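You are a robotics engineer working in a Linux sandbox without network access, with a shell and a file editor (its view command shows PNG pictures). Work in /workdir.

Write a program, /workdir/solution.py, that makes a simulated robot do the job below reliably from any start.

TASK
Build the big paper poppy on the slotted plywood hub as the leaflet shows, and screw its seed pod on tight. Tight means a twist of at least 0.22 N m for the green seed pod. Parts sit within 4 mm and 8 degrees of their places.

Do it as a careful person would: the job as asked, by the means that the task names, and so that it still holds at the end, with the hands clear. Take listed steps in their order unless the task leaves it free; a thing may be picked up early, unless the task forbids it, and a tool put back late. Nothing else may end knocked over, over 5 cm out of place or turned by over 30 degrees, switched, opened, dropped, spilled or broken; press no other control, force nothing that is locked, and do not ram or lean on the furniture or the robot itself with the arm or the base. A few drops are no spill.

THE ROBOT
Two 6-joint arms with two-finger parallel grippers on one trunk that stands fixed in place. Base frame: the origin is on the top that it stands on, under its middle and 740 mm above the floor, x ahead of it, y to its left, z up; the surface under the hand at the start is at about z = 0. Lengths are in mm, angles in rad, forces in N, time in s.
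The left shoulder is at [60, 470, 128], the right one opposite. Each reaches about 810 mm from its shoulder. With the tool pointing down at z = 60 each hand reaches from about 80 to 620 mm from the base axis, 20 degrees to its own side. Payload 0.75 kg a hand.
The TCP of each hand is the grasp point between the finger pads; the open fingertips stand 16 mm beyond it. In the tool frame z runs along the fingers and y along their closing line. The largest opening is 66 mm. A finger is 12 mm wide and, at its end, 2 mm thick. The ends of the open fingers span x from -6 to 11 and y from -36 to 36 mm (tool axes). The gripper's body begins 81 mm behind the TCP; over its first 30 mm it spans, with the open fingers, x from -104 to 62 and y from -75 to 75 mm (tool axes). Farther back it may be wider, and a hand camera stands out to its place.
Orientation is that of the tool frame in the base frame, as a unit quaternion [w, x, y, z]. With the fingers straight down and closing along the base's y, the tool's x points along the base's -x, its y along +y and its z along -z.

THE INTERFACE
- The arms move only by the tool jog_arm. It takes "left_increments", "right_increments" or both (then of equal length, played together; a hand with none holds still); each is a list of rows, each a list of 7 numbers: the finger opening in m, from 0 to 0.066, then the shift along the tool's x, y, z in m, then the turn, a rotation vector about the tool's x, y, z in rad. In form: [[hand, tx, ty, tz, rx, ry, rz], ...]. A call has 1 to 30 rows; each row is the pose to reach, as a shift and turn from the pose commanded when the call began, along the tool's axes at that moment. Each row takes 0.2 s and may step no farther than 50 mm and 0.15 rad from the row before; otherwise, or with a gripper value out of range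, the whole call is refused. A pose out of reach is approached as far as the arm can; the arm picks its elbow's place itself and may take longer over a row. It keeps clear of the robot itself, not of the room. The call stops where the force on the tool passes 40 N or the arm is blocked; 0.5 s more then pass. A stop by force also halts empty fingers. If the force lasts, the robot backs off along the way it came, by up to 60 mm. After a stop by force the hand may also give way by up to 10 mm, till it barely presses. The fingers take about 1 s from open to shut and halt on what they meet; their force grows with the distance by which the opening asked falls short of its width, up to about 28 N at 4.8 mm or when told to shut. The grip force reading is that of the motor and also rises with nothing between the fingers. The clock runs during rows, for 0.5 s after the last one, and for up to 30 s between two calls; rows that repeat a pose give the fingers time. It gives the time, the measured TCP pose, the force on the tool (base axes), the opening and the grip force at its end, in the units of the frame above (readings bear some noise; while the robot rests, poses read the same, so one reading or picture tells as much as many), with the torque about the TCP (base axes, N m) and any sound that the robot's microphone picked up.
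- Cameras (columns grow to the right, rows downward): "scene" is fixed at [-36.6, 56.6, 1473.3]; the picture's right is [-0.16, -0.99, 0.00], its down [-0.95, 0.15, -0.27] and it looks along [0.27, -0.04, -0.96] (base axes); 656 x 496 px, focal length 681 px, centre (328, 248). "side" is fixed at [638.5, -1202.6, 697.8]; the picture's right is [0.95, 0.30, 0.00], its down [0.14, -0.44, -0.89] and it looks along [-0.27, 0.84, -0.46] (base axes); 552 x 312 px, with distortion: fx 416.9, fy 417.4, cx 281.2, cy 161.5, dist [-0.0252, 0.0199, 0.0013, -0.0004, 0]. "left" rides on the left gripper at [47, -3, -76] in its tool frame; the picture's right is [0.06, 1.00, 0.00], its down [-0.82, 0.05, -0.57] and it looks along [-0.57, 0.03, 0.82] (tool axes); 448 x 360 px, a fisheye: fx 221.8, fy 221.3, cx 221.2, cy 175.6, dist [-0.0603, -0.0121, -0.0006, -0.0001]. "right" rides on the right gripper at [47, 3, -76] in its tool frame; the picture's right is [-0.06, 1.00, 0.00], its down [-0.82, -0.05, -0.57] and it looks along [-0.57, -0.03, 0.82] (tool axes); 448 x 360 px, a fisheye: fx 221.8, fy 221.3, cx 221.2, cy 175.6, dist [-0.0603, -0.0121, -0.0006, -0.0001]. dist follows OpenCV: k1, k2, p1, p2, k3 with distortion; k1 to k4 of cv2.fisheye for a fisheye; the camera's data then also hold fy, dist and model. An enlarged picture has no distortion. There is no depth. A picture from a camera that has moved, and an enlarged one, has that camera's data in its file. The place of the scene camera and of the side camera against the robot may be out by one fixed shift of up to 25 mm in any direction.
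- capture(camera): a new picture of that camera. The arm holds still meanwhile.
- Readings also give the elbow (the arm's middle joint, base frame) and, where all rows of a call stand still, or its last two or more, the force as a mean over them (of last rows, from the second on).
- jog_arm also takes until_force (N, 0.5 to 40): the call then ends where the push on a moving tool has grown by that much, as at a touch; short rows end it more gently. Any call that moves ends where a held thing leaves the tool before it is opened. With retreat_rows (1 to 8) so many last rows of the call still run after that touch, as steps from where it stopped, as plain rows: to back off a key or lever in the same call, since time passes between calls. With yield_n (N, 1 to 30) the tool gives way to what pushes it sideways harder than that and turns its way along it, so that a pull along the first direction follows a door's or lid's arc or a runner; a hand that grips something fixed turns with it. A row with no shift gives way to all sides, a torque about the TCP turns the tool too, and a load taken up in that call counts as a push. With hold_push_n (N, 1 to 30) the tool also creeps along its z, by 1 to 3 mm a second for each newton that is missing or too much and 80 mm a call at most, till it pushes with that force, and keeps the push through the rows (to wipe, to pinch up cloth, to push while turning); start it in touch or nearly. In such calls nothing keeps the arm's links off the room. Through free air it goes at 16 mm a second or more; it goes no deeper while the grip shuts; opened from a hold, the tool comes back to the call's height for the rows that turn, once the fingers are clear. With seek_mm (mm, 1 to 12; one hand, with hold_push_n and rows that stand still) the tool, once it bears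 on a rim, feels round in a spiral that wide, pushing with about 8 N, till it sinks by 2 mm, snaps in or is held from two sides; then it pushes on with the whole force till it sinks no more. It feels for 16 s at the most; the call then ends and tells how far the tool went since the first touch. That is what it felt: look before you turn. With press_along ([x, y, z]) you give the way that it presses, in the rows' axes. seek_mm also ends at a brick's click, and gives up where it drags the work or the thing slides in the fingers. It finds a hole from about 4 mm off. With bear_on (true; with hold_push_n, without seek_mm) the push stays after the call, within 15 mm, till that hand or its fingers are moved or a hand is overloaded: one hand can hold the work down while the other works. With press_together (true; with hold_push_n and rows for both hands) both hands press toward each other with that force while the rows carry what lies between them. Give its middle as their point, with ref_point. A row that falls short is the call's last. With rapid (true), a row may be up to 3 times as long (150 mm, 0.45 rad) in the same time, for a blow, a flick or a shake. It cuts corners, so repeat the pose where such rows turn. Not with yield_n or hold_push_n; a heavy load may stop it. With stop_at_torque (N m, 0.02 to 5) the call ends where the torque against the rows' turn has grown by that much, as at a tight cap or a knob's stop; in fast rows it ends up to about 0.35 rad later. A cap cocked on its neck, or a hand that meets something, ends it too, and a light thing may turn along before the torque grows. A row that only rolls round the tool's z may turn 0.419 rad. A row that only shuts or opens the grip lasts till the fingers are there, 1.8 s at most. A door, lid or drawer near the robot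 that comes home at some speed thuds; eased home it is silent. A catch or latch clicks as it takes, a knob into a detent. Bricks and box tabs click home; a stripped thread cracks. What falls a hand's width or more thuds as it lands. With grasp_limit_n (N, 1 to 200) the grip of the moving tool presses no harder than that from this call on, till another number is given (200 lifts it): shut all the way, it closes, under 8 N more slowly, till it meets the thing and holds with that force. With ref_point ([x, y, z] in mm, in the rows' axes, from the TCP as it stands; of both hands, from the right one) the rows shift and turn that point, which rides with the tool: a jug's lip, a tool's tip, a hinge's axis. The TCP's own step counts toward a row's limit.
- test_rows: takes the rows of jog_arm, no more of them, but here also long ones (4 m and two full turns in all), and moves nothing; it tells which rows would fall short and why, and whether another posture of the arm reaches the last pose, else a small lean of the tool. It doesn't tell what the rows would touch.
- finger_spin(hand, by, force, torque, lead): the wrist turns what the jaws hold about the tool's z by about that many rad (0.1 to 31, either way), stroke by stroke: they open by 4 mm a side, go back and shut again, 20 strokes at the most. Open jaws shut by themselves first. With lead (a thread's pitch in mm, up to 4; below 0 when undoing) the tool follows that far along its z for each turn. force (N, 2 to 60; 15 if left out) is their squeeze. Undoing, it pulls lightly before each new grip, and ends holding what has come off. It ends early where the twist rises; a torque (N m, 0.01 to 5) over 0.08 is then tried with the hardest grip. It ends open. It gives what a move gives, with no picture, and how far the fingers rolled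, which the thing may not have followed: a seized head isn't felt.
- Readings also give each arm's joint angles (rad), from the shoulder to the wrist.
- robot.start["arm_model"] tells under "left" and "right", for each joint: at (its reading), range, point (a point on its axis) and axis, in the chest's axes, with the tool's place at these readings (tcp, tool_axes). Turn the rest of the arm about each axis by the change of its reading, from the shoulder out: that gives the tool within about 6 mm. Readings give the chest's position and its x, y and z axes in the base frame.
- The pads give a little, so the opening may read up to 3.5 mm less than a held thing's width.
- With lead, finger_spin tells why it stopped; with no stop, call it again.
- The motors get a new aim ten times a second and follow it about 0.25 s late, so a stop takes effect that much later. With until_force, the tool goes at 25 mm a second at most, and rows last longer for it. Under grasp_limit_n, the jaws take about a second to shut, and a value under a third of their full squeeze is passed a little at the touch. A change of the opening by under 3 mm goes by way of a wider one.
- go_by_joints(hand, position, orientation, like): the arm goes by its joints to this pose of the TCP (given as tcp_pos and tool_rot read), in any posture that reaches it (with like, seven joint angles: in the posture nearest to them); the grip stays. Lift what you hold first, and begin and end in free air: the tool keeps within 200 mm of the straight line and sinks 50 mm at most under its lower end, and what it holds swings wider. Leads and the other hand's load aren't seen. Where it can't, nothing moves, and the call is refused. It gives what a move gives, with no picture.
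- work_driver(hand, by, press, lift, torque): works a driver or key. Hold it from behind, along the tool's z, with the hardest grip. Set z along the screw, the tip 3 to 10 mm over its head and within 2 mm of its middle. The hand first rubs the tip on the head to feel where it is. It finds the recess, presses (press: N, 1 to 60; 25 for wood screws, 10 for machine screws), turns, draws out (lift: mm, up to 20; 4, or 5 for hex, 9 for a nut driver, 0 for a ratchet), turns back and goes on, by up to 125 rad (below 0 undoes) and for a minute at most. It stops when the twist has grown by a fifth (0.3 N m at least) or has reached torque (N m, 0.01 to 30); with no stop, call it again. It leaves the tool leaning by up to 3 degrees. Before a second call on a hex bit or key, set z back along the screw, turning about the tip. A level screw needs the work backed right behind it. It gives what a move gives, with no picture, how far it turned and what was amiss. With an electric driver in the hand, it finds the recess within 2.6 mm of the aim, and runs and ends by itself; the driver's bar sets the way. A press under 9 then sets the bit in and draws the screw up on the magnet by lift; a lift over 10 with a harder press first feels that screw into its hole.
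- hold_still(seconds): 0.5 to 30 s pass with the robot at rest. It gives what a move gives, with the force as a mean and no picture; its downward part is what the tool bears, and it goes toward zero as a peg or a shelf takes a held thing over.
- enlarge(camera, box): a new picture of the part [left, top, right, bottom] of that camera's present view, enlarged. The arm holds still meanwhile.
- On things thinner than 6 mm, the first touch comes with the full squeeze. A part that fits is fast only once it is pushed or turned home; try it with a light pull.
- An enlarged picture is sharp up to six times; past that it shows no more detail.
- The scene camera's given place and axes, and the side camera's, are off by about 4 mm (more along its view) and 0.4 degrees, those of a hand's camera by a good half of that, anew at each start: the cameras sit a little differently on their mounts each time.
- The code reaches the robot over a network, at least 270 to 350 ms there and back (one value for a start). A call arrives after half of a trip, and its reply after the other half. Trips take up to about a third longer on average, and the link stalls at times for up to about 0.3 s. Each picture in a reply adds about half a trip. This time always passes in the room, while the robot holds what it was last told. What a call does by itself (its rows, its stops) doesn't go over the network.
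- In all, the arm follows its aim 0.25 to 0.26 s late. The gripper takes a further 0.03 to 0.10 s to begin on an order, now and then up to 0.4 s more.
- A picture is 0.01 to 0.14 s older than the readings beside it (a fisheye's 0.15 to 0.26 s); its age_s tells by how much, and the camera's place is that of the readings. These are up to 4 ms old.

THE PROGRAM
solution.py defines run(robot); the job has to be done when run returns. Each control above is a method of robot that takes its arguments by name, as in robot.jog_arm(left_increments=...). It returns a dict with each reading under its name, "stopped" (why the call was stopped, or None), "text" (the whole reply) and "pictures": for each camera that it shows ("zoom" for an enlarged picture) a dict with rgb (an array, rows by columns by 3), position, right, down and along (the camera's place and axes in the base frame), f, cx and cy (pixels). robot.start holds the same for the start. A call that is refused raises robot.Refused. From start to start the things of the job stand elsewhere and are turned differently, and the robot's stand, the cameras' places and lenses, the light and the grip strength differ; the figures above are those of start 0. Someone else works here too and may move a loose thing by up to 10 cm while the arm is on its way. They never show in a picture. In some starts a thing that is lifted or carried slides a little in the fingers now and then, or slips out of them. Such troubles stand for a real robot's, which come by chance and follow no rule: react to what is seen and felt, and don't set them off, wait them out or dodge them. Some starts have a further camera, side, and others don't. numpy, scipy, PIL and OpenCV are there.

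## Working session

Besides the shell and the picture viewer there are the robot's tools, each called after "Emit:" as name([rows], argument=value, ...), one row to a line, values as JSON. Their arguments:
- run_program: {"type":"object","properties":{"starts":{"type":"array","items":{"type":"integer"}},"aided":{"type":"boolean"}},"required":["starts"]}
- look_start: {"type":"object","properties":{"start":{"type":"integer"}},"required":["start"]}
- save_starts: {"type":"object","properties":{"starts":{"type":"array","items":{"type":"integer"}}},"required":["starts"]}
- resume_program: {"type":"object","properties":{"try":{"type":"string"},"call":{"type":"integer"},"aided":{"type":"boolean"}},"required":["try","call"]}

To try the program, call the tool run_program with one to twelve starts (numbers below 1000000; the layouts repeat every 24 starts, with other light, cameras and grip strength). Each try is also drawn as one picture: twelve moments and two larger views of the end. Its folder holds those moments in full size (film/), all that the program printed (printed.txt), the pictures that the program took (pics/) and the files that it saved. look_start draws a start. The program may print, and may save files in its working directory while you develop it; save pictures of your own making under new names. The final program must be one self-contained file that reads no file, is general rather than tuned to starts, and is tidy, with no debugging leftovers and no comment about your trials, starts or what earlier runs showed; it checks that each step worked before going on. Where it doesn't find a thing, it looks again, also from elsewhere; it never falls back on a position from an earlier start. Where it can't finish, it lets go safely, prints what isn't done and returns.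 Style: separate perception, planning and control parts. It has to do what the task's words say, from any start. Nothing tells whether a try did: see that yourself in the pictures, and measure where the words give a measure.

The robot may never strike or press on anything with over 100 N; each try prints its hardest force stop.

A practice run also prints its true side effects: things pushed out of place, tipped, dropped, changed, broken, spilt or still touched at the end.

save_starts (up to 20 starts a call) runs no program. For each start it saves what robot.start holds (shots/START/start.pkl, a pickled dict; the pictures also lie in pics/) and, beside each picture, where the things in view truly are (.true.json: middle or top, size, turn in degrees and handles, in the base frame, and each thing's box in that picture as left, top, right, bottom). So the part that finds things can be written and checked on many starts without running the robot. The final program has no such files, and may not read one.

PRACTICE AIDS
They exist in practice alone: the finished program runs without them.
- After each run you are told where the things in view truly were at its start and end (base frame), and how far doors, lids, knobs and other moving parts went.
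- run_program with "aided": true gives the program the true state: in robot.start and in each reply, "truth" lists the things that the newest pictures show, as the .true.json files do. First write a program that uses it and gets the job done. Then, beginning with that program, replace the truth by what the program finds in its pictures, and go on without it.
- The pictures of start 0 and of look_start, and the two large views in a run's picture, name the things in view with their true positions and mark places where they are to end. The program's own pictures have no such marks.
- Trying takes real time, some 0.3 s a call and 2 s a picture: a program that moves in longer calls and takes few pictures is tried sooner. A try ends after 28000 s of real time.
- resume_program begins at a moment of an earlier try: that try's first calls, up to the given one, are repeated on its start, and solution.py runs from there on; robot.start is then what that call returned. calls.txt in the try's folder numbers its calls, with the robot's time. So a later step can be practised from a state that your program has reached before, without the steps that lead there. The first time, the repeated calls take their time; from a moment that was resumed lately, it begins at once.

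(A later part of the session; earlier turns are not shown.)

```bash
cd /workdir; cmp solution.py dev/final_048.py && echo same; ls runs | tail -15; ls runs/048_start206; cat runs/048_start206/printed.txt | tail -30
```

```text
same
047_start163
047_start165
047_start167
048_start192
048_start195
048_start197
048_start199
048_start202
048_start206
048_start207
048_start208
048_start209
048_start210
048_start214
048_start215
calls.txt
film
film.png
pics
printed.txt
solution.py
Setback: something has slipped in the right hand.
Setback: the right arm stopped: stopped in row 6 (right hand): the force on the tool passed its limit at 48 N (the readings are from after the stop); the commanded pose is now the measured one.
The poppy is built, and its seed pod has borne a twist of 0.51 N m.
```

```bash
cd /workdir; grep -n -i "stop\|force" runs/048_start206/calls.txt | head -30; head -5 runs/048_start206/calls.txt; wc -l runs/048_start206/calls.txt
```

```text
1 1.0 s go_by_joints
2 2.0 s go_by_joints
3 8.7 s jog_arm
4 9.7 s go_by_joints
5 16.1 s jog_arm
671 runs/048_start206/calls.txt
```

View /workdir/runs/048_start206/film.png

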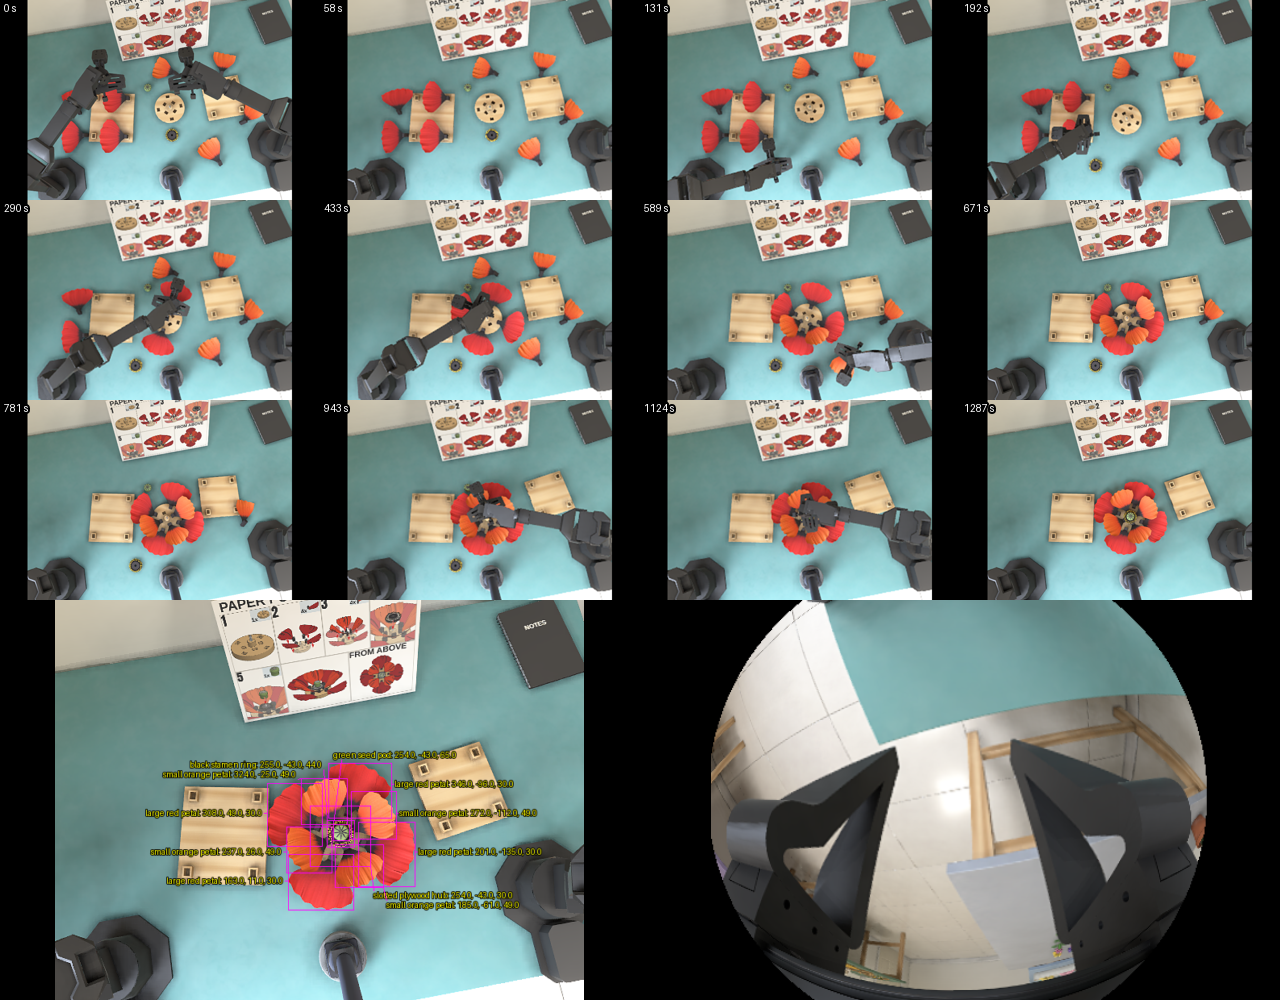

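```bash
cd /workdir; cat runs/048_start206/calls.txt | awk '{print $1,$2,$4}' | tr '\n' ';' | cut -c1-14000; ls runs/048_start206/pics | wc -l
```

```text
1 1.0 go_by_joints;2 2.0 go_by_joints;3 8.7 jog_arm;4 9.7 go_by_joints;5 16.1 jog_arm;6 17.1 go_by_joints;7 17.4 capture;8 27.6 jog_arm;9 28.0 enlarge;10 28.4 capture;11 31.6 jog_arm;12 31.9 enlarge;13 36.7 jog_arm;14 37.0 enlarge;15 37.4 capture;16 43.5 jog_arm;17 45.1 jog_arm;18 45.4 enlarge;19 45.8 capture;20 53.0 jog_arm;21 57.4 jog_arm;22 58.4 go_by_joints;23 65.0 jog_arm;24 65.3 enlarge;25 65.8 capture;26 68.8 jog_arm;27 69.1 enlarge;28 74.0 jog_arm;29 74.2 enlarge;30 74.7 capture;31 80.8 jog_arm;32 82.5 jog_arm;33 82.8 enlarge;34 83.2 capture;35 90.2 jog_arm;36 91.2 go_by_joints;37 91.5 capture;38 92.0 capture;39 93.1 capture;40 104.5 jog_arm;41 105.9 jog_arm;42 106.2 enlarge;43 108.9 jog_arm;44 109.2 enlarge;45 110.4 jog_arm;46 112.4 jog_arm;47 114.5 jog_arm;48 116.5 jog_arm;49 117.9 jog_arm;50 119.4 jog_arm;51 121.4 jog_arm;52 123.5 jog_arm;53 123.8 enlarge;54 125.1 jog_arm;55 127.1 jog_arm;56 129.2 jog_arm;57 131.0 jog_arm;58 132.2 jog_arm;59 134.2 jog_arm;60 140.3 jog_arm;61 141.3 go_by_joints;62 141.7 capture;63 149.4 jog_arm;64 149.7 enlarge;65 150.1 capture;66 152.5 jog_arm;67 152.8 enlarge;68 153.2 capture;69 154.4 jog_arm;70 156.4 jog_arm;71 158.0 jog_arm;72 159.6 jog_arm;73 161.4 jog_arm;74 163.0 jog_arm;75 164.0 jog_arm;76 166.0 jog_arm;77 168.0 jog_arm;78 169.8 jog_arm;79 171.2 jog_arm;80 173.2 jog_arm;81 180.0 jog_arm;82 181.0 go_by_joints;83 181.3 capture;84 186.8 jog_arm;85 187.1 enlarge;86 189.8 jog_arm;87 190.1 enlarge;88 191.8 jog_arm;89 193.8 jog_arm;90 195.4 jog_arm;91 196.4 jog_arm;92 198.4 jog_arm;93 204.1 jog_arm;94 208.3 jog_arm;95 208.6 enlarge;96 209.0 capture;97 209.6 enlarge;98 210.1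 enlarge;99 210.6 capture;100 211.7 jog_arm;101 213.8 jog_arm;102 215.8 jog_arm;103 217.7 jog_arm;104 219.8 jog_arm;105 221.8 jog_arm;106 222.1 enlarge;107 222.5 capture;108 224.7 jog_arm;109 226.7 jog_arm;110 228.7 jog_arm;111 230.7 jog_arm;112 232.8 jog_arm;113 233.1 enlarge;114 233.6 capture;115 235.6 jog_arm;116 238.0 jog_arm;117 239.1 go_by_joints;118 240.1 jog_arm;119 241.5 jog_arm;120 242.9 jog_arm;121 244.9 jog_arm;122 245.2 enlarge;123 245.6 capture;124 252.6 jog_arm;125 257.0 jog_arm;126 258.0 go_by_joints;127 258.3 capture;128 264.8 jog_arm;129 265.1 enlarge;130 267.9 jog_arm;131 268.2 enlarge;132 269.6 jog_arm;133 271.6 jog_arm;134 273.6 jog_arm;135 275.2 jog_arm;136 276.8 jog_arm;137 278.8 jog_arm;138 282.4 jog_arm;139 282.7 enlarge;140 283.1 capture;141 283.7 enlarge;142 284.2 enlarge;143 284.6 capture;144 285.8 jog_arm;145 287.8 jog_arm;146 289.9 jog_arm;147 291.9 jog_arm;148 293.9 jog_arm;149 295.9 jog_arm;150 296.1 enlarge;151 296.6 capture;152 298.8 jog_arm;153 299.1 enlarge;154 299.5 capture;155 301.5 jog_arm;156 302.9 jog_arm;157 304.3 jog_arm;158 305.7 jog_arm;159 307.8 jog_arm;160 308.1 enlarge;161 308.5 capture;162 315.8 jog_arm;163 317.0 jog_arm;164 318.0 go_by_joints;165 318.4 capture;166 322.4 jog_arm;167 322.7 enlarge;168 326.3 jog_arm;169 326.6 capture;170 329.6 jog_arm;171 329.9 test_rows;172 333.2 jog_arm;173 333.5 enlarge;174 335.3 jog_arm;175 337.3 jog_arm;176 338.9 jog_arm;177 340.4 jog_arm;178 342.4 jog_arm;179 348.5 jog_arm;180 350.4 jog_arm;181 350.6 enlarge;182 351.1 capture;183 351.7 enlarge;184 352.1 enlarge;185 352.6 capture;186 354.0 jog_arm;187 356.0 jog_arm;188 358.0 jog_arm;189 358.3 enlarge;190 358.7 capture;191 361.0 jog_arm;192 363.0 jog_arm;193 365.0 jog_arm;194 367.2 jog_arm;195 369.2 jog_arm;196 369.5 enlarge;197 369.9 capture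;198 372.0 jog_arm;199 373.4 jog_arm;200 374.8 jog_arm;201 376.2 jog_arm;202 378.3 jog_arm;203 378.6 enlarge;204 379.0 capture;205 386.3 jog_arm;206 388.3 jog_arm;207 389.3 go_by_joints;208 389.6 capture;209 395.1 jog_arm;210 395.4 enlarge;211 397.9 jog_arm;212 398.2 enlarge;213 399.9 jog_arm;214 401.9 jog_arm;215 403.6 jog_arm;216 404.6 jog_arm;217 406.4 jog_arm;218 409.2 jog_arm;219 409.5 enlarge;220 409.9 capture;221 410.6 enlarge;222 411.0 enlarge;223 411.5 capture;224 412.7 jog_arm;225 414.7 jog_arm;226 416.7 jog_arm;227 418.8 jog_arm;228 420.9 jog_arm;229 422.9 jog_arm;230 423.2 enlarge;231 423.6 capture;232 425.6 jog_arm;233 427.0 jog_arm;234 428.4 jog_arm;235 429.8 jog_arm;236 431.8 jog_arm;237 432.1 enlarge;238 432.6 capture;239 439.9 jog_arm;240 440.9 go_by_joints;241 441.2 capture;242 447.2 jog_arm;243 447.5 enlarge;244 450.6 jog_arm;245 450.9 enlarge;246 452.1 jog_arm;247 454.1 jog_arm;248 455.7 jog_arm;249 457.2 jog_arm;250 459.2 jog_arm;251 463.3 jog_arm;252 463.6 enlarge;253 464.1 capture;254 464.6 enlarge;255 465.1 enlarge;256 465.5 capture;257 466.8 jog_arm;258 468.8 jog_arm;259 470.8 jog_arm;260 472.8 jog_arm;261 473.1 enlarge;262 473.6 capture;263 475.4 jog_arm;264 477.0 jog_arm;265 478.4 jog_arm;266 479.8 jog_arm;267 481.2 jog_arm;268 483.2 jog_arm;269 483.5 enlarge;270 484.0 capture;271 491.1 jog_arm;272 492.7 jog_arm;273 493.7 go_by_joints;274 494.1 capture;275 500.0 jog_arm;276 500.4 enlarge;277 503.4 jog_arm;278 503.7 enlarge;279 504.9 jog_arm;280 506.9 jog_arm;281 508.5 jog_arm;282 510.1 jog_arm;283 512.1 jog_arm;284 518.1 jog_arm;285 520.5 jog_arm;286 520.8 enlarge;287 521.3 capture;288 521.8 enlarge;289 522.3 enlarge;290 522.8 capture;291 524.0 jog_arm;292 526.1 jog_arm;293 526.4 enlarge;294 526.8 capture;295 529.2 jog_arm;296 531.2 jog_arm;297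 533.2 jog_arm;298 535.2 jog_arm;299 535.5 enlarge;300 536.0 capture;301 538.0 jog_arm;302 539.6 jog_arm;303 541.0 jog_arm;304 542.5 jog_arm;305 543.9 jog_arm;306 545.9 jog_arm;307 546.2 enlarge;308 546.6 capture;309 553.4 jog_arm;310 557.2 jog_arm;311 558.2 go_by_joints;312 558.5 capture;313 566.1 jog_arm;314 566.5 enlarge;315 569.2 jog_arm;316 569.5 enlarge;317 571.2 jog_arm;318 573.2 jog_arm;319 575.2 jog_arm;320 576.9 jog_arm;321 578.4 jog_arm;322 580.4 jog_arm;323 585.3 jog_arm;324 585.6 enlarge;325 586.2 enlarge;326 587.4 jog_arm;327 589.4 jog_arm;328 591.0 jog_arm;329 592.4 jog_arm;330 594.4 jog_arm;331 600.0 jog_arm;332 602.7 jog_arm;333 603.8 go_by_joints;334 604.1 capture;335 610.4 jog_arm;336 613.1 jog_arm;337 613.4 enlarge;338 616.1 jog_arm;339 616.5 enlarge;340 618.1 jog_arm;341 620.2 jog_arm;342 621.8 jog_arm;343 623.3 jog_arm;344 625.3 jog_arm;345 631.8 jog_arm;346 635.0 jog_arm;347 635.3 enlarge;348 635.8 capture;349 636.4 enlarge;350 636.8 enlarge;351 637.2 capture;352 638.5 jog_arm;353 640.5 jog_arm;354 642.6 jog_arm;355 644.6 jog_arm;356 646.6 jog_arm;357 648.6 jog_arm;358 648.9 enlarge;359 649.4 capture;360 651.6 jog_arm;361 651.9 enlarge;362 652.4 capture;363 654.3 jog_arm;364 655.9 jog_arm;365 657.3 jog_arm;366 658.7 jog_arm;367 660.1 jog_arm;368 662.1 jog_arm;369 662.4 enlarge;370 662.9 capture;371 669.9 jog_arm;372 670.9 go_by_joints;373 671.2 capture;374 678.2 jog_arm;375 681.6 jog_arm;376 682.0 enlarge;377 684.9 jog_arm;378 685.2 test_rows;379 690.7 jog_arm;380 691.9 jog_arm;381 692.2 enlarge;382 693.9 jog_arm;383 694.9 jog_arm;384 697.0 jog_arm;385 699.0 jog_arm;386 700.6 jog_arm;387 701.6 jog_arm;388 703.6 jog_arm;389 706.7 jog_arm;390 707.7 go_by_joints;391 709.3 jog_arm;392 711.3 jog_arm;393 715.0 jog_arm;394 716.0 go_by_joints;395 716.2 capture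;396 720.7 jog_arm;397 721.0 enlarge;398 724.3 jog_arm;399 724.7 test_rows;400 726.7 jog_arm;401 727.0 enlarge;402 728.8 jog_arm;403 729.8 jog_arm;404 731.8 jog_arm;405 733.4 jog_arm;406 735.0 jog_arm;407 736.8 jog_arm;408 742.5 jog_arm;409 744.0 jog_arm;410 744.3 enlarge;411 744.8 capture;412 745.3 enlarge;413 766.4 jog_arm;414 767.6 jog_arm;415 768.7 jog_arm;416 770.7 jog_arm;417 772.5 jog_arm;418 773.9 jog_arm;419 775.9 jog_arm;420 780.0 jog_arm;421 781.0 go_by_joints;422 781.3 capture;423 785.9 jog_arm;424 786.2 enlarge;425 789.5 jog_arm;426 789.8 test_rows;427 791.6 jog_arm;428 791.9 enlarge;429 793.7 jog_arm;430 794.7 jog_arm;431 796.7 jog_arm;432 798.3 jog_arm;433 799.8 jog_arm;434 801.9 jog_arm;435 808.1 jog_arm;436 808.4 enlarge;437 808.9 capture;438 809.5 enlarge;439 831.8 jog_arm;440 832.8 jog_arm;441 834.8 jog_arm;442 837.0 jog_arm;443 838.1 go_by_joints;444 839.7 jog_arm;445 856.4 jog_arm;446 856.7 enlarge;447 857.2 capture;448 857.7 enlarge;449 875.3 jog_arm;450 876.3 jog_arm;451 878.3 jog_arm;452 880.3 jog_arm;453 882.0 jog_arm;454 883.0 go_by_joints;455 884.2 jog_arm;456 885.2 go_by_joints;457 887.5 jog_arm;458 889.5 jog_arm;459 894.2 jog_arm;460 895.2 go_by_joints;461 895.5 capture;462 901.1 jog_arm;463 901.4 enlarge;464 904.1 jog_arm;465 904.4 test_rows;466 906.0 jog_arm;467 906.3 enlarge;468 908.1 jog_arm;469 909.1 jog_arm;470 911.1 jog_arm;471 912.8 jog_arm;472 914.3 jog_arm;473 916.3 jog_arm;474 920.2 jog_arm;475 920.5 enlarge;476 920.9 capture;477 921.5 enlarge;478 922.0 enlarge;479 922.4 capture;480 923.7 jog_arm;481 925.7 jog_arm;482 927.7 jog_arm;483 929.7 jog_arm;484 931.7 jog_arm;485 933.7 jog_arm;486 934.0 enlarge;487 934.5 capture;488 936.4 jog_arm;489 937.8 jog_arm;490 939.2 jog_arm;491 940.6 jog_arm;492 942.6 jog_arm;493 942.9 enlarge;494 943.4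 capture;495 950.9 jog_arm;496 951.9 go_by_joints;497 952.2 capture;498 958.9 jog_arm;499 959.2 enlarge;500 961.1 jog_arm;501 961.4 enlarge;502 962.6 jog_arm;503 964.7 jog_arm;504 966.7 jog_arm;505 968.7 jog_arm;506 970.1 jog_arm;507 971.6 jog_arm;508 973.6 jog_arm;509 979.7 jog_arm;510 981.8 jog_arm;511 982.1 enlarge;512 982.6 enlarge;513 983.9 jog_arm;514 985.9 jog_arm;515 987.9 jog_arm;516 990.0 jog_arm;517 990.2 enlarge;518 990.7 capture;519 992.6 jog_arm;520 994.5 jog_arm;521 995.9 jog_arm;522 997.2 jog_arm;523 999.2 jog_arm;524 999.5 enlarge;525 999.9 capture;526 1007.5 jog_arm;527 1011.9 jog_arm;528 1012.9 go_by_joints;529 1013.2 capture;530 1020.8 jog_arm;531 1021.1 enlarge;532 1022.9 jog_arm;533 1023.2 enlarge;534 1024.4 jog_arm;535 1026.4 jog_arm;536 1028.4 jog_arm;537 1029.4 jog_arm;538 1031.6 jog_arm;539 1037.7 jog_arm;540 1039.7 jog_arm;541 1040.0 enlarge;542 1040.5 enlarge;543 1041.8 jog_arm;544 1043.8 jog_arm;545 1045.8 jog_arm;546 1047.8 jog_arm;547 1048.1 enlarge;548 1048.6 capture;549 1050.5 jog_arm;550 1051.9 jog_arm;551 1053.9 jog_arm;552 1054.2 enlarge;553 1054.7 capture;554 1061.9 jog_arm;555 1066.3 jog_arm;556 1067.3 go_by_joints;557 1067.6 capture;558 1074.3 jog_arm;559 1074.7 enlarge;560 1075.1 capture;561 1080.9 jog_arm;562 1081.2 enlarge;563 1082.6 jog_arm;564 1084.6 jog_arm;565 1086.6 jog_arm;566 1088.6 jog_arm;567 1090.7 jog_arm;568 1092.7 jog_arm;569 1094.7 jog_arm;570 1096.7 jog_arm;571 1098.7 jog_arm;572 1100.2 jog_arm;573 1101.6 jog_arm;574 1104.7 jog_arm;575 1107.0 jog_arm;576 1108.0 go_by_joints;577 1109.4 jog_arm;578 1113.0 jog_arm;579 1114.0 go_by_joints;580 1114.4 enlarge;581 1116.8 jog_arm;582 1118.3 jog_arm;583 1119.8 jog_arm;584 1122.0 jog_arm;585 1124.3 jog_arm;586 1125.3 go_by_joints;587 1126.7 jog_arm;588 1130.3 jog_arm;589 1131.3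 go_by_joints;590 1131.6 enlarge;591 1134.1 jog_arm;592 1135.6 jog_arm;593 1137.0 jog_arm;594 1139.7 jog_arm;595 1141.9 jog_arm;596 1142.9 go_by_joints;597 1144.3 jog_arm;598 1147.9 jog_arm;599 1148.9 go_by_joints;600 1149.2 enlarge;601 1151.7 jog_arm;602 1153.7 jog_arm;603 1155.2 jog_arm;604 1156.6 jog_arm;605 1158.8 jog_arm;606 1161.0 jog_arm;607 1162.1 go_by_joints;608 1163.5 jog_arm;609 1167.1 jog_arm;610 1168.1 go_by_joints;611 1168.4 enlarge;612 1170.9 jog_arm;613 1171.9 jog_arm;614 1173.3 jog_arm;615 1175.9 jog_arm;616 1178.1 jog_arm;617 1179.1 go_by_joints;618 1180.5 jog_arm;619 1184.1 jog_arm;620 1185.2 go_by_joints;621 1185.4 enlarge;622 1187.9 jog_arm;623 1189.9 jog_arm;624 1191.9 jog_arm;625 1193.5 jog_arm;626 1194.8 jog_arm;627 1201.3 jog_arm;628 1207.7 jog_arm;629 1208.7 go_by_joints;630 1210.1 jog_arm;631 1213.7 jog_arm;632 1214.8 go_by_joints;633 1215.0 enlarge;634 1217.5 jog_arm;635 1218.5 jog_arm;636 1219.9 jog_arm;637 1227.5 jog_arm;638 1233.2 jog_arm;639 1234.2 go_by_joints;640 1235.6 jog_arm;641 1239.0 jog_arm;642 1240.0 go_by_joints;643 1240.3 enlarge;644 1242.8 jog_arm;645 1244.3 jog_arm;646 1245.8 jog_arm;647 1246.9 jog_arm;648 1247.9 go_by_joints;649 1249.3 jog_arm;650 1251.3 jog_arm;651 1252.4 go_by_joints;652 1253.8 jog_arm;653 1254.9 jog_arm;654 1255.9 go_by_joints;655 1256.2 enlarge;656 1258.7 jog_arm;657 1259.7 jog_arm;658 1261.1 jog_arm;659 1262.3 jog_arm;660 1263.3 go_by_joints;661 1264.7 jog_arm;662 1266.7 jog_arm;663 1267.8 go_by_joints;664 1269.2 jog_arm;665 1270.3 jog_arm;666 1271.3 go_by_joints;667 1271.6 enlarge;668 1274.2 jog_arm;669 1280.7 jog_arm;670 1285.7 jog_arm;671 1286.8 go_by_joints;
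382
```

```bash
cd /workdir; ls runs/048_start206/pics | grep png | sed -n 105,135p | tr '\n' ' '; echo; ls runs/048_start206/film; cat dev/m.py | head -30
```

```text
328_right.png 331_zoom.png 332_right.png 337_zoom.png 338_right.png 345_zoom.png 346_right.png 351_scene.png 353_zoom.png 355_zoom.png 363_zoom.png 364_zoom.png 374_scene.png 377_zoom.png 379_zoom.png 387_zoom.png 388_right.png 389_zoom.png 391_zoom.png 392_right.png 399_zoom.png 400_right.png 402_zoom.png 403_right.png 410_zoom.png 411_right.png 415_scene.png 418_zoom.png 423_zoom.png 438_scene.png 440_zoom.png 
00_0s.png
01_58s.png
02_131s.png
03_192s.png
04_290s.png
05_433s.png
06_589s.png
07_671s.png
08_781s.png
09_943s.png
10_1124s.png
11_1287s.png
#!/usr/bin/env python3
"""montage: m.py out cols scale files..."""
import sys
from PIL import Image, ImageDraw
out,cols,sc=sys.argv[1],int(sys.argv[2]),float(sys.argv[3])
ims=[Image.open(n).convert('RGB') for n in sys.argv[4:]]
ims=[i.resize((int(i.size[0]*sc),int(i.size[1]*sc)),Image.LANCZOS) for i in ims]
w=max(i.size[0] for i in ims);h=max(i.size[1] for i in ims)
W=Image.new('RGB',(w*cols,h*((len(ims)+cols-1)//cols)))
for j,i in enumerate(ims):
    ImageDraw.Draw(i).text((3,3),sys.argv[4+j].split('/')[-1][:-4],fill=(255,255,0))
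    W.paste(i,((j%cols)*w,(j//cols)*h))
W.save('/workdir/v/'+out+'.png')
```

```bash
cd /workdir/dev; wc -l src/*; cat src/50_job*
```

```text
   334 src/10_base.py
   317 src/20_vision.py
   258 src/24_search.py
    91 src/26_rig.py
   152 src/28_world.py
   161 src/29_sight.py
   632 src/30_planning.py
   255 src/40_control.py
   574 src/50_job.py
  2774 total


# ======================================================================================
# The job
# ======================================================================================

NAMES = {"large": "large petal", "small": "small petal", "ring": "stamen ring", "pod": "seed pod", "hub": "hub"}

DEGENERATE = (ValueError, IndexError, cv2.error)  # what a picture with nothing to go on may raise in a fit

# The heights above its seat at which a part meets the rim, has surely gone in and is home, and the force for that.
Entry = namedtuple("Entry", "rim inside home force")
ENTRIES = {"large": Entry(16.0, 12.5, 2.0, 10), "small": Entry(16.0, 12.5, 2.0, 10),
           "ring": Entry(22.0, 18.5, 2.0, 4), "pod": Entry(10.0, 9.0, 9.0, 4)}


class Builder:
    """Looks, plans one move, makes it and checks it, until the poppy is built."""

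    CALIBRATION_VIEWS = ((0.0, 0.5, 120), (1.3, 0.3, 150), (-1.3, 0.15, 110), (2.5, 0.2, 110))  # roll, lean, reach
    LOOKOUTS = ((130, 150), (330, 150), (230, 420), (480, 380), (250, 580), (30, 250))
    HALF_STROKE, POD_OPENING = 2.75, 48.0
    SEATING_TWIST, LEAST_TWIST, AMPLE_TWIST = 0.16, 0.25, 0.30  # N m; the job asks for 0.22

    def __init__(self, robot):
        self.robot, self.rig, self.world = robot, Rig(robot.start), World()
        self.planner, self.eyes = Planner(self.rig, self.world), Eyes(robot, self.rig)
        self.arms = {side: Arm(robot, self.rig, side) for side in SIDES}
        self.calibrated, self.tight = False, False
        self.twists, self.idle_twists = [], [0.1]  # what the pod bore in each round; the readings while it ran free
        self.move, self.grip = None, None  # the move under way, and its part's pose in the tool's axes while held

    # ---- getting about

    def travel(self, arm, angles):
        """Take a free route to a posture, with the other arm out of the way."""
        for other in self.arms.values():
            if other is not arm and angles is not PARKED[arm.side]:
                self.park(other)
        load = self.move.part if arm.keeps_hold() else None
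        opening = arm.gap if load else max(arm.gap, arm.opening)
        width = arm.gap if load else min(arm.gap, arm.opening)
        arm.follow(self.planner.route(arm.side, arm.angles, angles, width, opening, load, self.grip))

    def hover(self, arm, tool, height=HOVER):
        opening = arm.gap if arm.keeps_hold() else max(arm.gap, arm.opening)
        self.travel(arm, self.planner.off_foot(arm.side, shift(z=height) @ tool, opening))

    def nearest_arm(self, part):
        return min(self.arms.values(), key=lambda arm: self.planner.span(arm.side, part.pose))

    def park(self, arm):
        if abs(arm.angles[0] - PARKED[arm.side][0]) > 0.1:
            self.travel(arm, PARKED[arm.side])
            arm.resync()

    def go_and_look(self, arm, point, reach, roll=0.0, lean=0.0):
        angles = self.planner.viewpoint(arm.side, point, reach, roll, lean)
        if angles is None:
            raise Setback("there is no clear view")
        arm.opening = WIDE_OPEN
        self.travel(arm, angles)

    # ---- looking

    def scene_view(self):
        for arm in self.arms.values():
            self.park(arm)
        view = self.eyes.whole("scene")
        for arm in self.arms.values():
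            for hull in arm_hulls(arm.kin, arm.angles):
                view.cover(hull)
        view.cover(drum(POLE_FOOT, 0, 50))
        return view

    def survey(self):
        """Bring the world up to date from the scene camera, and hunt with the hands' cameras for what it misses."""
        view = self.scene_view()
        if not self.calibrated:
            self.world.hub, self.world.loose = None, []
        if not self.calibrated or any(has_moved(view, board_figure(board.half), board.pose)
                                      for board in self.world.boards):
            self.world.map_fixtures(view)
        self.world.review(view)
        if self.world.missing() and self.world.hub and self.calibrated:
            self.world.review(self.eyes.close_up("scene", self.world.hub.pose[:3, 3], FLOWER_RADIUS + 30))
        for (x, y), (side, sign) in itertools.product(self.LOOKOUTS, zip(SIDES, (1, -1))):
            if not self.world.missing() or (self.world.hub and not self.calibrated):
                return
            self.go_and_look(self.arms[side], np.array([x, sign * y, 0.0]), 260)
            self.world.review(self.eyes.from_hand(self.arms[side]))
        if self.world.hub is None:
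            raise Setback("the hub is nowhere to be seen")

    def calibrate(self):
        """Look at the hub from several sides with each hand, and find the rig's errors from that."""
        world, seen_in_scene = self.world, self.world.hub.pose
        self.rig.sightings = []
        for arm in self.arms.values():
            for roll, lean, reach in self.CALIBRATION_VIEWS:
                top = carry(world.hub.pose, (0, 0, HUB_TOP))
                self.go_and_look(arm, top, reach, roll, lean)
                view = self.eyes.from_hand(arm, top, 110)
                fit = sight_flower(view, world, 60, (0.1, 0.1, 0.1, 10, 10, 15))
                if fit:
                    self.rig.add_sighting(arm.side, view, fit)
            if sum(sighting[0] == arm.side for sighting in self.rig.sightings) < 3:
                raise Setback("the hub isn't where it was")
            world.hub.pose, misfit = self.rig.calibrate(world.hub.pose)
            if misfit > 8:
                raise Setback("the views of the hub disagree")
        if has_moved(self.scene_view(), world.figure(world.hub), seen_in_scene):
            raise Setback("the hub was moved while it was being measured")
        self.rig.scene_shift += world.hub.pose[:3, 3] - seen_in_scene[:3, 3]
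        world.map_fixtures(self.scene_view())
        world.loose, self.calibrated = [], True

    def find_flower(self, arm, roll=0.0):
        """Go and take a close look at the flower; gives the view."""
        top = carry(self.world.hub.pose, (0, 0, HUB_TOP))
        self.go_and_look(arm, top, 150, roll)
        view = self.eyes.from_hand(arm, top, 130)
        self.measure_flower(view, 40)
        return view

    def measure_flower(self, view, reach):
        """Update the hub's pose from a view; if it isn't within reach, it is sought farther off and off the table."""
        doubt = (0.004, 0.004, 0.05, 4, 4, 2)
        fit = sight_flower(view, self.world, reach, doubt) or sight_flower(view, self.world, 50, doubt)
        if fit is None or fit.share < 0.8:
            free = sight_propped(view, self.world)
            fit = free if free.count > 40 and free.share > 0.1 + (fit.share if fit else 0.6) else fit
        if fit is None:
            raise Setback("the hub isn't where it was")
        self.world.hub.pose = fit.pose if is_propped(fit.pose) else frame(rot_z(heading(fit.pose)), fit.pose[:3, 3])

    def inspect(self, arm, part, roll=0.0):
        """Take a close look at a part."""
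        if part.kind == "hub":
            self.find_flower(arm, roll)
            return
        middle = carry(part.pose, CLOUDS[part.kind].mean(0) * (0.8, 1, 1))
        best = None
        for reach, turn, radius in ((135, 0.0, 110 if part.kind in BLADES else 70), (190, -1.2, 200), (135, 1.2, 110)):
            self.go_and_look(arm, middle, reach, roll + np.copysign(1, roll) * turn)
            fit = sight_loose(self.eyes.from_hand(arm, middle, radius), self.world, part)
            if fit and (best is None or fit.share > best.share):
                best, part.pose = fit, fit.pose
                middle = carry(part.pose, CLOUDS[part.kind].mean(0) * (0.8, 1, 1))
            if best and best.share > 0.75:
                break
        if best is None:
            self.world.forget(part)
            self.world.phantoms.append(part)
            raise Setback(f"a {NAMES[part.kind]} isn't where it was")

    def measure_grip(self, arm):
        """See how the held part sits in the fingers; tells whether it could be made out."""
        kind = self.move.part.kind
        looks = [((35, 0, 30), 75, True), ((4, 0, 14), 42, False)] if kind in BLADES else [((0, 0, 14), 42, True)]
        for point, radius, roughly in looks:
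            view = self.eyes.from_hand(arm, carry(arm.pose @ self.grip, point), radius)
            grip = sight_held(view, kind, self.grip, roughly)
            if grip is None:
                return not roughly
            self.grip = grip
        return True

    # ---- picking up and putting down

    def pick_up(self, arm, part, grasp):
        petal = part.kind in BLADES
        arm.opening = WIDE_OPEN if petal else grasp.opening
        self.hover(arm, part.pose @ grasp.tool)
        if part.kind == "hub":
            self.measure_flower(self.eyes.from_hand(arm, part.pose[:3, 3], 100), 6)
        else:
            view = self.eyes.from_hand(arm, carry(part.pose, (25, 0, 25) if petal else (0, 0, 8)), 70 if petal else 48)
            doubt = (0.04, 0.04, 0.03, 2, 2, 2) if petal else (LEVEL, LEVEL, LEVEL, 2, 2, 1.5)
            fit = refine(view, resting_outline(part.kind, part.pose), part.pose, doubt, 3)
            if fit.share < 0.75:
                anew = sight_loose(view, self.world, part)
                fit = anew if anew and anew.share > fit.share + 0.05 else fit
            change = difference(part.pose, fit.pose) if petal else np.r_[0, 0, 0, fit.pose[:3, 3] - part.pose[:3, 3]]
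            part.pose = fit.pose if petal else frame(part.pose[:3, :3], fit.pose[:3, 3])
            if fit.share < 0.6 or np.linalg.norm(change[:3]) > 12 * DEG or np.linalg.norm(change[3:]) > 15:
                raise Setback(f"the {NAMES[part.kind]} has moved")
        tool, clear = part.pose @ grasp.tool, 18.0
        if part.kind in ("ring", "pod"):
            clear = carry(part.pose, CLOUDS[part.kind])[:, 2].max() + 5 - carry(tool, (PAD_X, 0, FINGER_TIP))[2]
        arm.opening = grasp.opening
        if arm.kin.foot_room(self.rig.angles_for(arm.side, tool), arm.gap) < 25:
            arm.grip(grasp.opening)
        self.come_down(arm, tool, clear, (PAD_X, 0, 12))
        if not arm.seize(grasp.width):
            raise Setback(f"the fingers missed the {NAMES[part.kind]}")
        self.grip = inverse(arm.pose) @ part.pose
        self.grip[1, 3] -= carry(self.grip, carry(grasp.tool, (PAD_X, 0, 12)))[1]
        aside = self.planner.way_out(part)
        if aside.any():
            arm.glide(shift(*aside + 3 * UP) @ arm.pose, 3)
        arm.rise(HOVER, 8)

    def come_down(self, arm, tool, clear, point):
        """Line a point of the tool up at a clear height above a pose, and sink onto that pose."""
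        arm.glide(shift(z=clear + 12) @ tool)
        arm.close_in(shift(z=clear) @ tool, point, 1.1)
        arm.sink(arm.pose[2, 3] - tool[2, 3], 5)
        if arm.pose[2, 3] - tool[2, 3] > 6:
            raise Setback("the fingers have landed on something")

    def let_go(self, arm):
        part, pose = self.move.part, arm.pose @ self.grip
        arm.grip(self.move.grasp.opening)
        part.pose, self.grip = pose, None
        arm.rise(HOVER + 5, 8)

    def put_down(self, arm):
        self.hover(arm, self.move.goal @ inverse(self.grip))
        if self.move.part.kind != "hub" and self.measure_grip(arm) and not self.planner.onward(self.move, self.grip):
            self.move = self.planner.giving_up(self.move, self.grip)
            self.hover(arm, self.move.goal @ inverse(self.grip))
        tool = self.move.goal @ inverse(self.grip)
        arm.glide(shift(z=22) @ tool)
        arm.close_in(shift(z=11) @ tool, (0, 0, 0), 3.0, 2)
        arm.sink(arm.pose[2, 3] - tool[2, 3] + 1.5)
        self.let_go(arm)
        self.move.part.pose = self.move.goal
        self.planner.shifts[self.move.part.kind] += 1

    def turn_over(self, arm):
        """Let the held part go so that it comes to rest the right way up; it then has to be found anew."""
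        tool = self.move.goal @ inverse(self.grip)
        self.hover(arm, tool)
        arm.glide(shift(z=3) @ tool, 8)
        self.let_go(arm)
        self.world.forget(self.move.part)

    def tip_out(self, arm):
        """Hold the flower on edge and roll it right round, so that what lies in it slides off; then set it back."""
        tool = self.move.goal @ inverse(self.grip)
        upright, tipped = (self.rig.angles_for(arm.side, pose)[:5] for pose in (frame(DOWN, tool[:3, 3]), tool))
        end = np.copysign(self.HALF_STROKE, arm.angles[5])
        self.travel(arm, np.r_[upright, end])
        arm.follow([np.r_[tipped, end], np.r_[tipped, -end], np.r_[tipped, end], np.r_[upright, end]])
        self.move = self.move._replace(goal=self.move.part.pose)
        self.world.loose = [part for part in self.world.loose if part not in self.planner.fallen()]
        self.put_down(arm)

    def push(self, arm):
        """Push a lying petal toward the move's goal, and see that it has gone along."""
        part, grasp, start = self.move.part, self.move.grasp, self.move.part.pose
        arm.grip(grasp.opening)
        self.hover(arm, start @ grasp.tool)
        self.come_down(arm, start @ grasp.tool, 24, (PAD_X, 0, FINGER_TIP))
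        arm.glide(self.move.goal @ grasp.tool, 4)
        arm.rise(HOVER, 8)
        part.pose = self.move.goal
        self.inspect(arm, part)
        tip = BLADES[part.kind].tip
        if np.linalg.norm(carry(part.pose, tip) - carry(start, tip)) < 12:
            raise Setback(f"the {NAMES[part.kind]} hasn't followed the push")

    # ---- fitting

    def seat_pose(self):
        """The held part's pose when it is home; ring and pod keep the turn that was planned."""
        kind, pose = PLACES[self.move.place]
        seat = self.world.hub.pose @ pose
        return seat if kind in BLADES else frame(self.move.goal[:3, :3], seat[:3, 3])

    def offset(self, arm):
        """Where the held part is, seen from its seat."""
        return (inverse(self.seat_pose()) @ arm.pose @ self.grip)[:3, 3]

    def measure_seat(self, arm):
        """Measure the hub past the held part; gives the part's offset from its seat."""
        between = (carry(self.world.hub.pose, (0, 0, HUB_TOP)) + (arm.pose @ self.grip)[:3, 3]) / 2
        view = self.eyes.from_hand(arm, between, 72)
        cover_part(view, self.move.part.kind, view.tool @ self.grip)
        self.measure_flower(view, 3)
        return (inverse(self.seat_pose()) @ view.tool @ self.grip)[:3, 3]

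    def approach(self, arm):
        """Carry the held part to the flower, measure both, and plan anew if either has shifted.

        A peg is measured outward of its slot, where it doesn't merge with the slot's dark mouth.
        """
        kind = self.move.part.kind
        for attempt in range(4):
            tool = self.seat_pose() @ inverse(self.grip)
            self.hover(arm, self.seat_pose() @ shift(x=20 * (kind in BLADES)) @ inverse(self.grip),
                       ENTRIES[kind].rim + 26 + 10 * attempt)
            if not self.measure_grip(arm):
                continue
            self.measure_seat(arm)
            change = difference(tool, self.seat_pose() @ inverse(self.grip))
            if np.linalg.norm(change[:3]) < 4 * DEG and np.linalg.norm(change[3:]) < 6:
                return
            move = self.planner.onward(self.move, self.grip)
            if move is None:
                break
            self.move = move
        raise Setback(f"the {NAMES[kind]} can't be fitted as it sits in the fingers")

    def line_up(self, arm, height):
        """Bring the held part to a height straight above its seat."""
        arm.glide(shift(z=height + 16) @ self.seat_pose() @ inverse(self.grip))
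        for within in (0.8, 0.8, 1.6, 2.0, 2.4):
            arm.close_in(shift(z=height) @ self.seat_pose() @ inverse(self.grip), self.grip[:3, 3], 0.6)
            if np.linalg.norm(self.measure_seat(arm)[:2]) < within:
                return
        raise Setback(f"the {NAMES[self.move.part.kind]} can't be lined up")

    def fit_in(self, arm):
        """Lower the held part into its slot or onto the stud, and press it home."""
        kind = self.move.part.kind
        entry = ENTRIES[kind]
        for _ in range(3):
            self.approach(arm)
            self.line_up(arm, entry.rim + 4)
            arm.sink(self.offset(arm)[2] - entry.rim + 8)
            if self.offset(arm)[2] > entry.inside:
                arm.seek(4, 8)
            if self.offset(arm)[2] <= entry.inside:
                break
            arm.rise(24, 6)
        else:
            raise Setback(f"the {NAMES[kind]} won't go in")
        if kind != "pod":
            with contextlib.suppress(Setback):
                arm.glide(shift(z=-self.offset(arm)[2]) @ arm.pose, 3, learn=False)
                for _ in range(4):
                    before = self.offset(arm)[2]
                    arm.bear_down(entry.force)
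                    if before - self.offset(arm)[2] < 0.5 and self.offset(arm)[2] < entry.home:
                        break
        self.let_go(arm)

    def press_home(self, arm, pose):
        """Press on a peg's head with the shut fingertips."""
        tool = self.move.goal @ self.move.grasp.tool
        self.hover(arm, tool, HOVER + 5)
        tool = frame(tool[:3, :3], carry(pose, (0, 0, PEG_HEIGHT))) @ shift(-PAD_X, 0, -FINGER_TIP)
        arm.grip(0)
        self.come_down(arm, shift(z=1) @ tool, 6, (PAD_X, 0, FINGER_TIP))
        for _ in range(4):
            arm.bear_down(18)
        arm.rise(HOVER - 10, 8)
        arm.grip(self.move.grasp.opening)

    def confirm(self, arm):
        """See that the move's part sits in its place, and only then count it as fitted.

        A part that the hand has just set in is seen from where the hand is; any other look is from the side.
        """
        world, move, part, place = self.world, self.move, self.move.part, self.move.place
        world.fitted.add(place)
        world.loose.remove(part)
        seen, middle = None, carry(world.hub.pose @ PLACES[place][1], (0, 0, 20))
        roll = self.rig.angles_for(arm.side, move.goal @ move.grasp.tool)[5]
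        for turn in (0, 1.2, 0.8, 1.6) if move.action == "fit" else (1.2, 0.8, 1.6):
            with contextlib.suppress(Setback):
                if seen is not None and part.kind in BLADES:
                    self.press_home(arm, seen)
                if turn:
                    self.go_and_look(arm, middle, 130, roll - np.copysign(turn, roll))
                seen, view = None, self.eyes.from_hand(arm, middle, 85)
                self.measure_flower(view, 6)
                seen = sight_fitted(view, world, place)
                if seen is not None and is_home(place, inverse(world.hub.pose) @ seen):
                    return
        world.fitted.remove(place)
        (world.phantoms if seen is None else world.loose).append(part if seen is None else Part(part.kind, seen))
        raise Setback(f"the {NAMES[part.kind]} doesn't sit right")

    # ---- screwing

    def measure_pod(self, arm, height):
        """Measure the flower, and how far the pod stands above its seat."""
        view = self.eyes.from_hand(arm, carry(self.world.hub.pose, (0, 0, 45)), 54)
        self.measure_flower(view, 6)
        pose = sight_fitted(view, self.world, "pod", height)
        if pose is None:
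            raise Setback("the seed pod isn't on the stud")
        return carry(inverse(self.world.hub.pose @ PLACES["pod"][1]), pose[:3, 3])[2]

    def over_pod(self, arm, height):
        """The tool's pose with the pod on its roll axis and the wrist wound back."""
        pod = carry(self.world.hub.pose @ PLACES["pod"][1], (0, 0, height))
        angles = self.rig.angles_for(arm.side, frame(DOWN, pod + (FINGER_TIP + 13) * UP))
        angles[5] = -self.HALF_STROKE
        return self.rig.tool(arm.side, angles)

    def stroke(self, arm, height):
        """Turn the pod on by one stroke, bearing on it so that the hub stays put; tells whether it came to a stop."""
        if not arm.seize(2 * POD_RADIUS - 2):
            raise Setback("the fingers missed the seed pod")
        arm.bear_down(6 if height > POD_TRAVEL - 2 else 12)
        rate = 0.4 if height > 2.6 else 0.1
        stopped = any(arm.roll(self.HALF_STROKE, rate, THREAD_PITCH, stop_at_torque=self.SEATING_TWIST)
                      for _ in range(2))
        self.idle_twists += [abs(arm.moment[2])] * (not stopped)
        arm.relax()
        return stopped

    def tighten(self, arm):
        """Twist the seated pod, bearing on it harder each time that the hub gives way first; gives what it bore."""
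        borne = 0.0
        for force in (12, 14, 16, 18, 21, 24):
            arm.bear_down(force)
            arm.roll(0.16, 0.03)
            twist = abs(arm.moment[2]) - np.percentile(self.idle_twists, 75)
            tips = carry(inverse(self.world.hub.pose @ PLACES["pod"][1]), carry(arm.pose, (0, 0, FINGER_TIP)))
            if tips[2] < 2 or not arm.keeps_hold():
                break
            borne = max(borne, twist)
            if borne >= self.AMPLE_TWIST:
                break
        arm.relax()
        return borne

    def screw(self):
        """Turn the pod down stroke by stroke until it is seated; tighten it twice at least, as the stack settles."""
        arm = self.nearest_arm(self.world.hub)
        self.find_flower(arm)
        arm.opening = self.POD_OPENING
        self.hover(arm, self.over_pod(arm, POD_TRAVEL))
        heights = [self.measure_pod(arm, POD_TRAVEL / 2)]
        self.come_down(arm, self.over_pod(arm, heights[0]), POD_TOP - 4, (0, 0, 8))
        for _ in range(32):
            arm.close_in(self.over_pod(arm, heights[-1]), (0, 0, 8), 0.8, 4)
            stopped = self.stroke(arm, heights[-1])
            if stopped and heights[-1] < 3 and arm.angles[5] < self.HALF_STROKE - 0.7:
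                self.twists.append(self.tighten(arm))
            if stopped and heights[-1] >= 3:
                arm.roll(-self.HALF_STROKE - arm.angles[5], 0.3, THREAD_PITCH)
                arm.relax()
            arm.grip(self.POD_OPENING)
            arm.roll(-self.HALF_STROKE - arm.angles[5])
            arm.relax()
            heights.append(self.measure_pod(arm, heights[-1]))
            idling = len(heights) > 4 and heights[-1] > POD_TRAVEL - 1.5
            enough = max(self.twists, default=0.0) >= self.LEAST_TWIST
            ample = sum(twist >= self.AMPLE_TWIST for twist in self.twists) >= 2
            if idling or ample or len(self.twists) >= (10 if enough else 20):
                break
        arm.rise(HOVER + 10, 8)
        self.tight = enough and heights[-1] < 2
        if idling:
            self.world.fitted.remove("pod")
            self.world.loose.append(Part("pod", self.world.hub.pose @ PLACES["pod"][1] @ shift(z=heights[-1])))
        if not self.tight:
            raise Setback("the seed pod won't screw down")

    # ---- the whole

    def is_allowed(self, move):
        """Near an arm's own foot, ask the robot whether it allows a move's grasp with some margin."""
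        arm, tool, opening = self.arms[move.side], move.part.pose @ move.grasp.tool, move.grasp.opening
        margin = Planner.DARING[-1] - self.planner.daring
        ways = (HOVER * UP, 0 * UP, -margin * unit(arm.kin.outward(tool[:3, 3]) + 0.6 * UP))
        above, there, nearer = (self.rig.angles_for(arm.side, shift(*way) @ tool) for way in ways)
        if arm.kin.foot_room(there, opening) > 70:
            return True
        arm.grip(opening)
        if arm.may_pass(self.planner.route(arm.side, arm.angles, above, opening, opening) + [there, nearer]):
            return True
        arm.kin.refused.append((there, self.planner.daring))
        return False

    def settle_move(self):
        """Plan, look closely at what the plan rests on, and plan again, until the move's part has been seen."""
        inspected = []
        while True:
            placed_by_luck = [part for part in self.world.loose if self.world.place_of(part) is not None]
            doubtful = [part for part in self.planner.touching_flower() if part not in inspected]
            if placed_by_luck:
                return self.planner.adopting(placed_by_luck[0])
            move = self.move = None if doubtful else self.planner.next_move()
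            if move is None:
                doubtful += [part for part in self.world.due() if part not in inspected]
                if not doubtful:
                    raise Setback("no arm can get on from here")
                self.inspect(self.nearest_arm(doubtful[0]), doubtful[0])
                inspected.append(doubtful[0])
            elif move.part not in inspected:
                roll = self.rig.angles_for(move.side, move.part.pose @ move.grasp.tool)[5]
                self.inspect(self.arms[move.side], move.part, roll)
                inspected.append(move.part)
            elif self.is_allowed(move):
                return move

    def make_move(self):
        move = self.move = self.settle_move()
        arm = self.arms[move.side]
        if move.action == "push":
            self.push(arm)
        elif move.action != "adopt":
            self.pick_up(arm, move.part, move.grasp)
            {"fit": self.fit_in, "shift": self.put_down, "turn": self.turn_over, "tip": self.tip_out}[move.action](arm)
        if move.place is not None:
            self.confirm(arm)
        self.move, self.world.phantoms = None, []

    def recover(self):
        """After a setback: set down what is still in the hand, and get the hands clear."""
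        move = self.move
        if move is not None:
            self.planner.failures.update([move.part, move.place, (move.side, id(move.grasp.tool))])
        if self.grip is not None:
            arm = self.arms[move.side]
            with contextlib.suppress(Setback):
                if arm.keeps_hold():
                    arm.rise(20, 6)
                    self.move = self.planner.giving_up(move, self.grip)
                    self.put_down(arm)
            if self.grip is not None:
                arm.holding = None
                if arm.gap > 3:
                    arm.touch_down(arm.pose[2, 3] - 25)
                self.world.forget(move.part)
        self.move, self.grip = None, None
        for arm in self.arms.values():
            low = arm.pose[2, 3] < 120
            with contextlib.suppress(Setback):
                if low or arm.opening == 0:
                    arm.grip(min(arm.gap + 16, WIDE_OPEN))
            with contextlib.suppress(Setback):
                if low:
                    arm.rise(HOVER, 8)

    def step(self):
        self.survey()
        if not self.calibrated:
            self.calibrate()
        elif self.world.open_places():
            self.make_move()
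        else:
            self.screw()

    def build(self):
        for arm in self.arms.values():
            arm.resync()
        self.world.map_fixtures(self.rig.view("scene", self.robot.start["pictures"]["scene"]))
        self.work()

    def work(self):
        patience = Counter({stage: 20 for stage in range(len(PLACES) + 1)})  # steps left for each stage of the flower
        while not self.tight and patience[len(self.world.fitted)] > 0:
            patience[len(self.world.fitted)] -= 1
            try:
                self.step()
            except (Setback, self.robot.Refused, *DEGENERATE) as setback:
                print(f"Setback: {setback}.")
                patience[len(self.world.fitted)] -= 1
                self.recover()
        for arm in self.arms.values():
            with contextlib.suppress(Setback):
                self.park(arm)

    def report(self):
        left_out = Counter(NAMES[PLACES[place][0]] for place in self.world.open_places())
        undone = [f"{count} x {name} not fitted" for name, count in left_out.items()]
        undone += ["the seed pod is not screwed tight"] * (not self.tight)
        if undone:
            return "Not done: " + ", ".join(undone) + "."
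        return f"The poppy is built, and its seed pod has borne a twist of {max(self.twists):.2f} N m."


def run(robot):
    builder = Builder(robot)
    builder.build()
    print(builder.report())
```

```bash
cd /workdir; P=runs/048_start206/pics; ls $P | grep png | awk -F_ '$1>=410 && $1<=530' | tr '\n' ' '; ls $P | grep scene.png | tr '\n' ' '
```

```text
410_zoom.png 411_right.png 415_scene.png 418_zoom.png 423_zoom.png 438_scene.png 440_zoom.png 444_zoom.png 453_zoom.png 454_right.png 455_zoom.png 466_scene.png 468_zoom.png 472_zoom.png 480_zoom.png 481_right.png 482_zoom.png 491_zoom.png 492_right.png 493_zoom.png 507_scene.png 509_zoom.png 513_zoom.png 521_zoom.png 522_right.png 523_zoom.png 524_zoom.png 525_right.png 000_scene.png 009_scene.png 048_scene.png 049_scene.png 050_scene.png 079_scene.png 104_scene.png 154_scene.png 195_scene.png 241_scene.png 276_scene.png 311_scene.png 351_scene.png 374_scene.png 415_scene.png 438_scene.png 466_scene.png 507_scene.png 544_scene.png 577_scene.png 606_scene.png 
```

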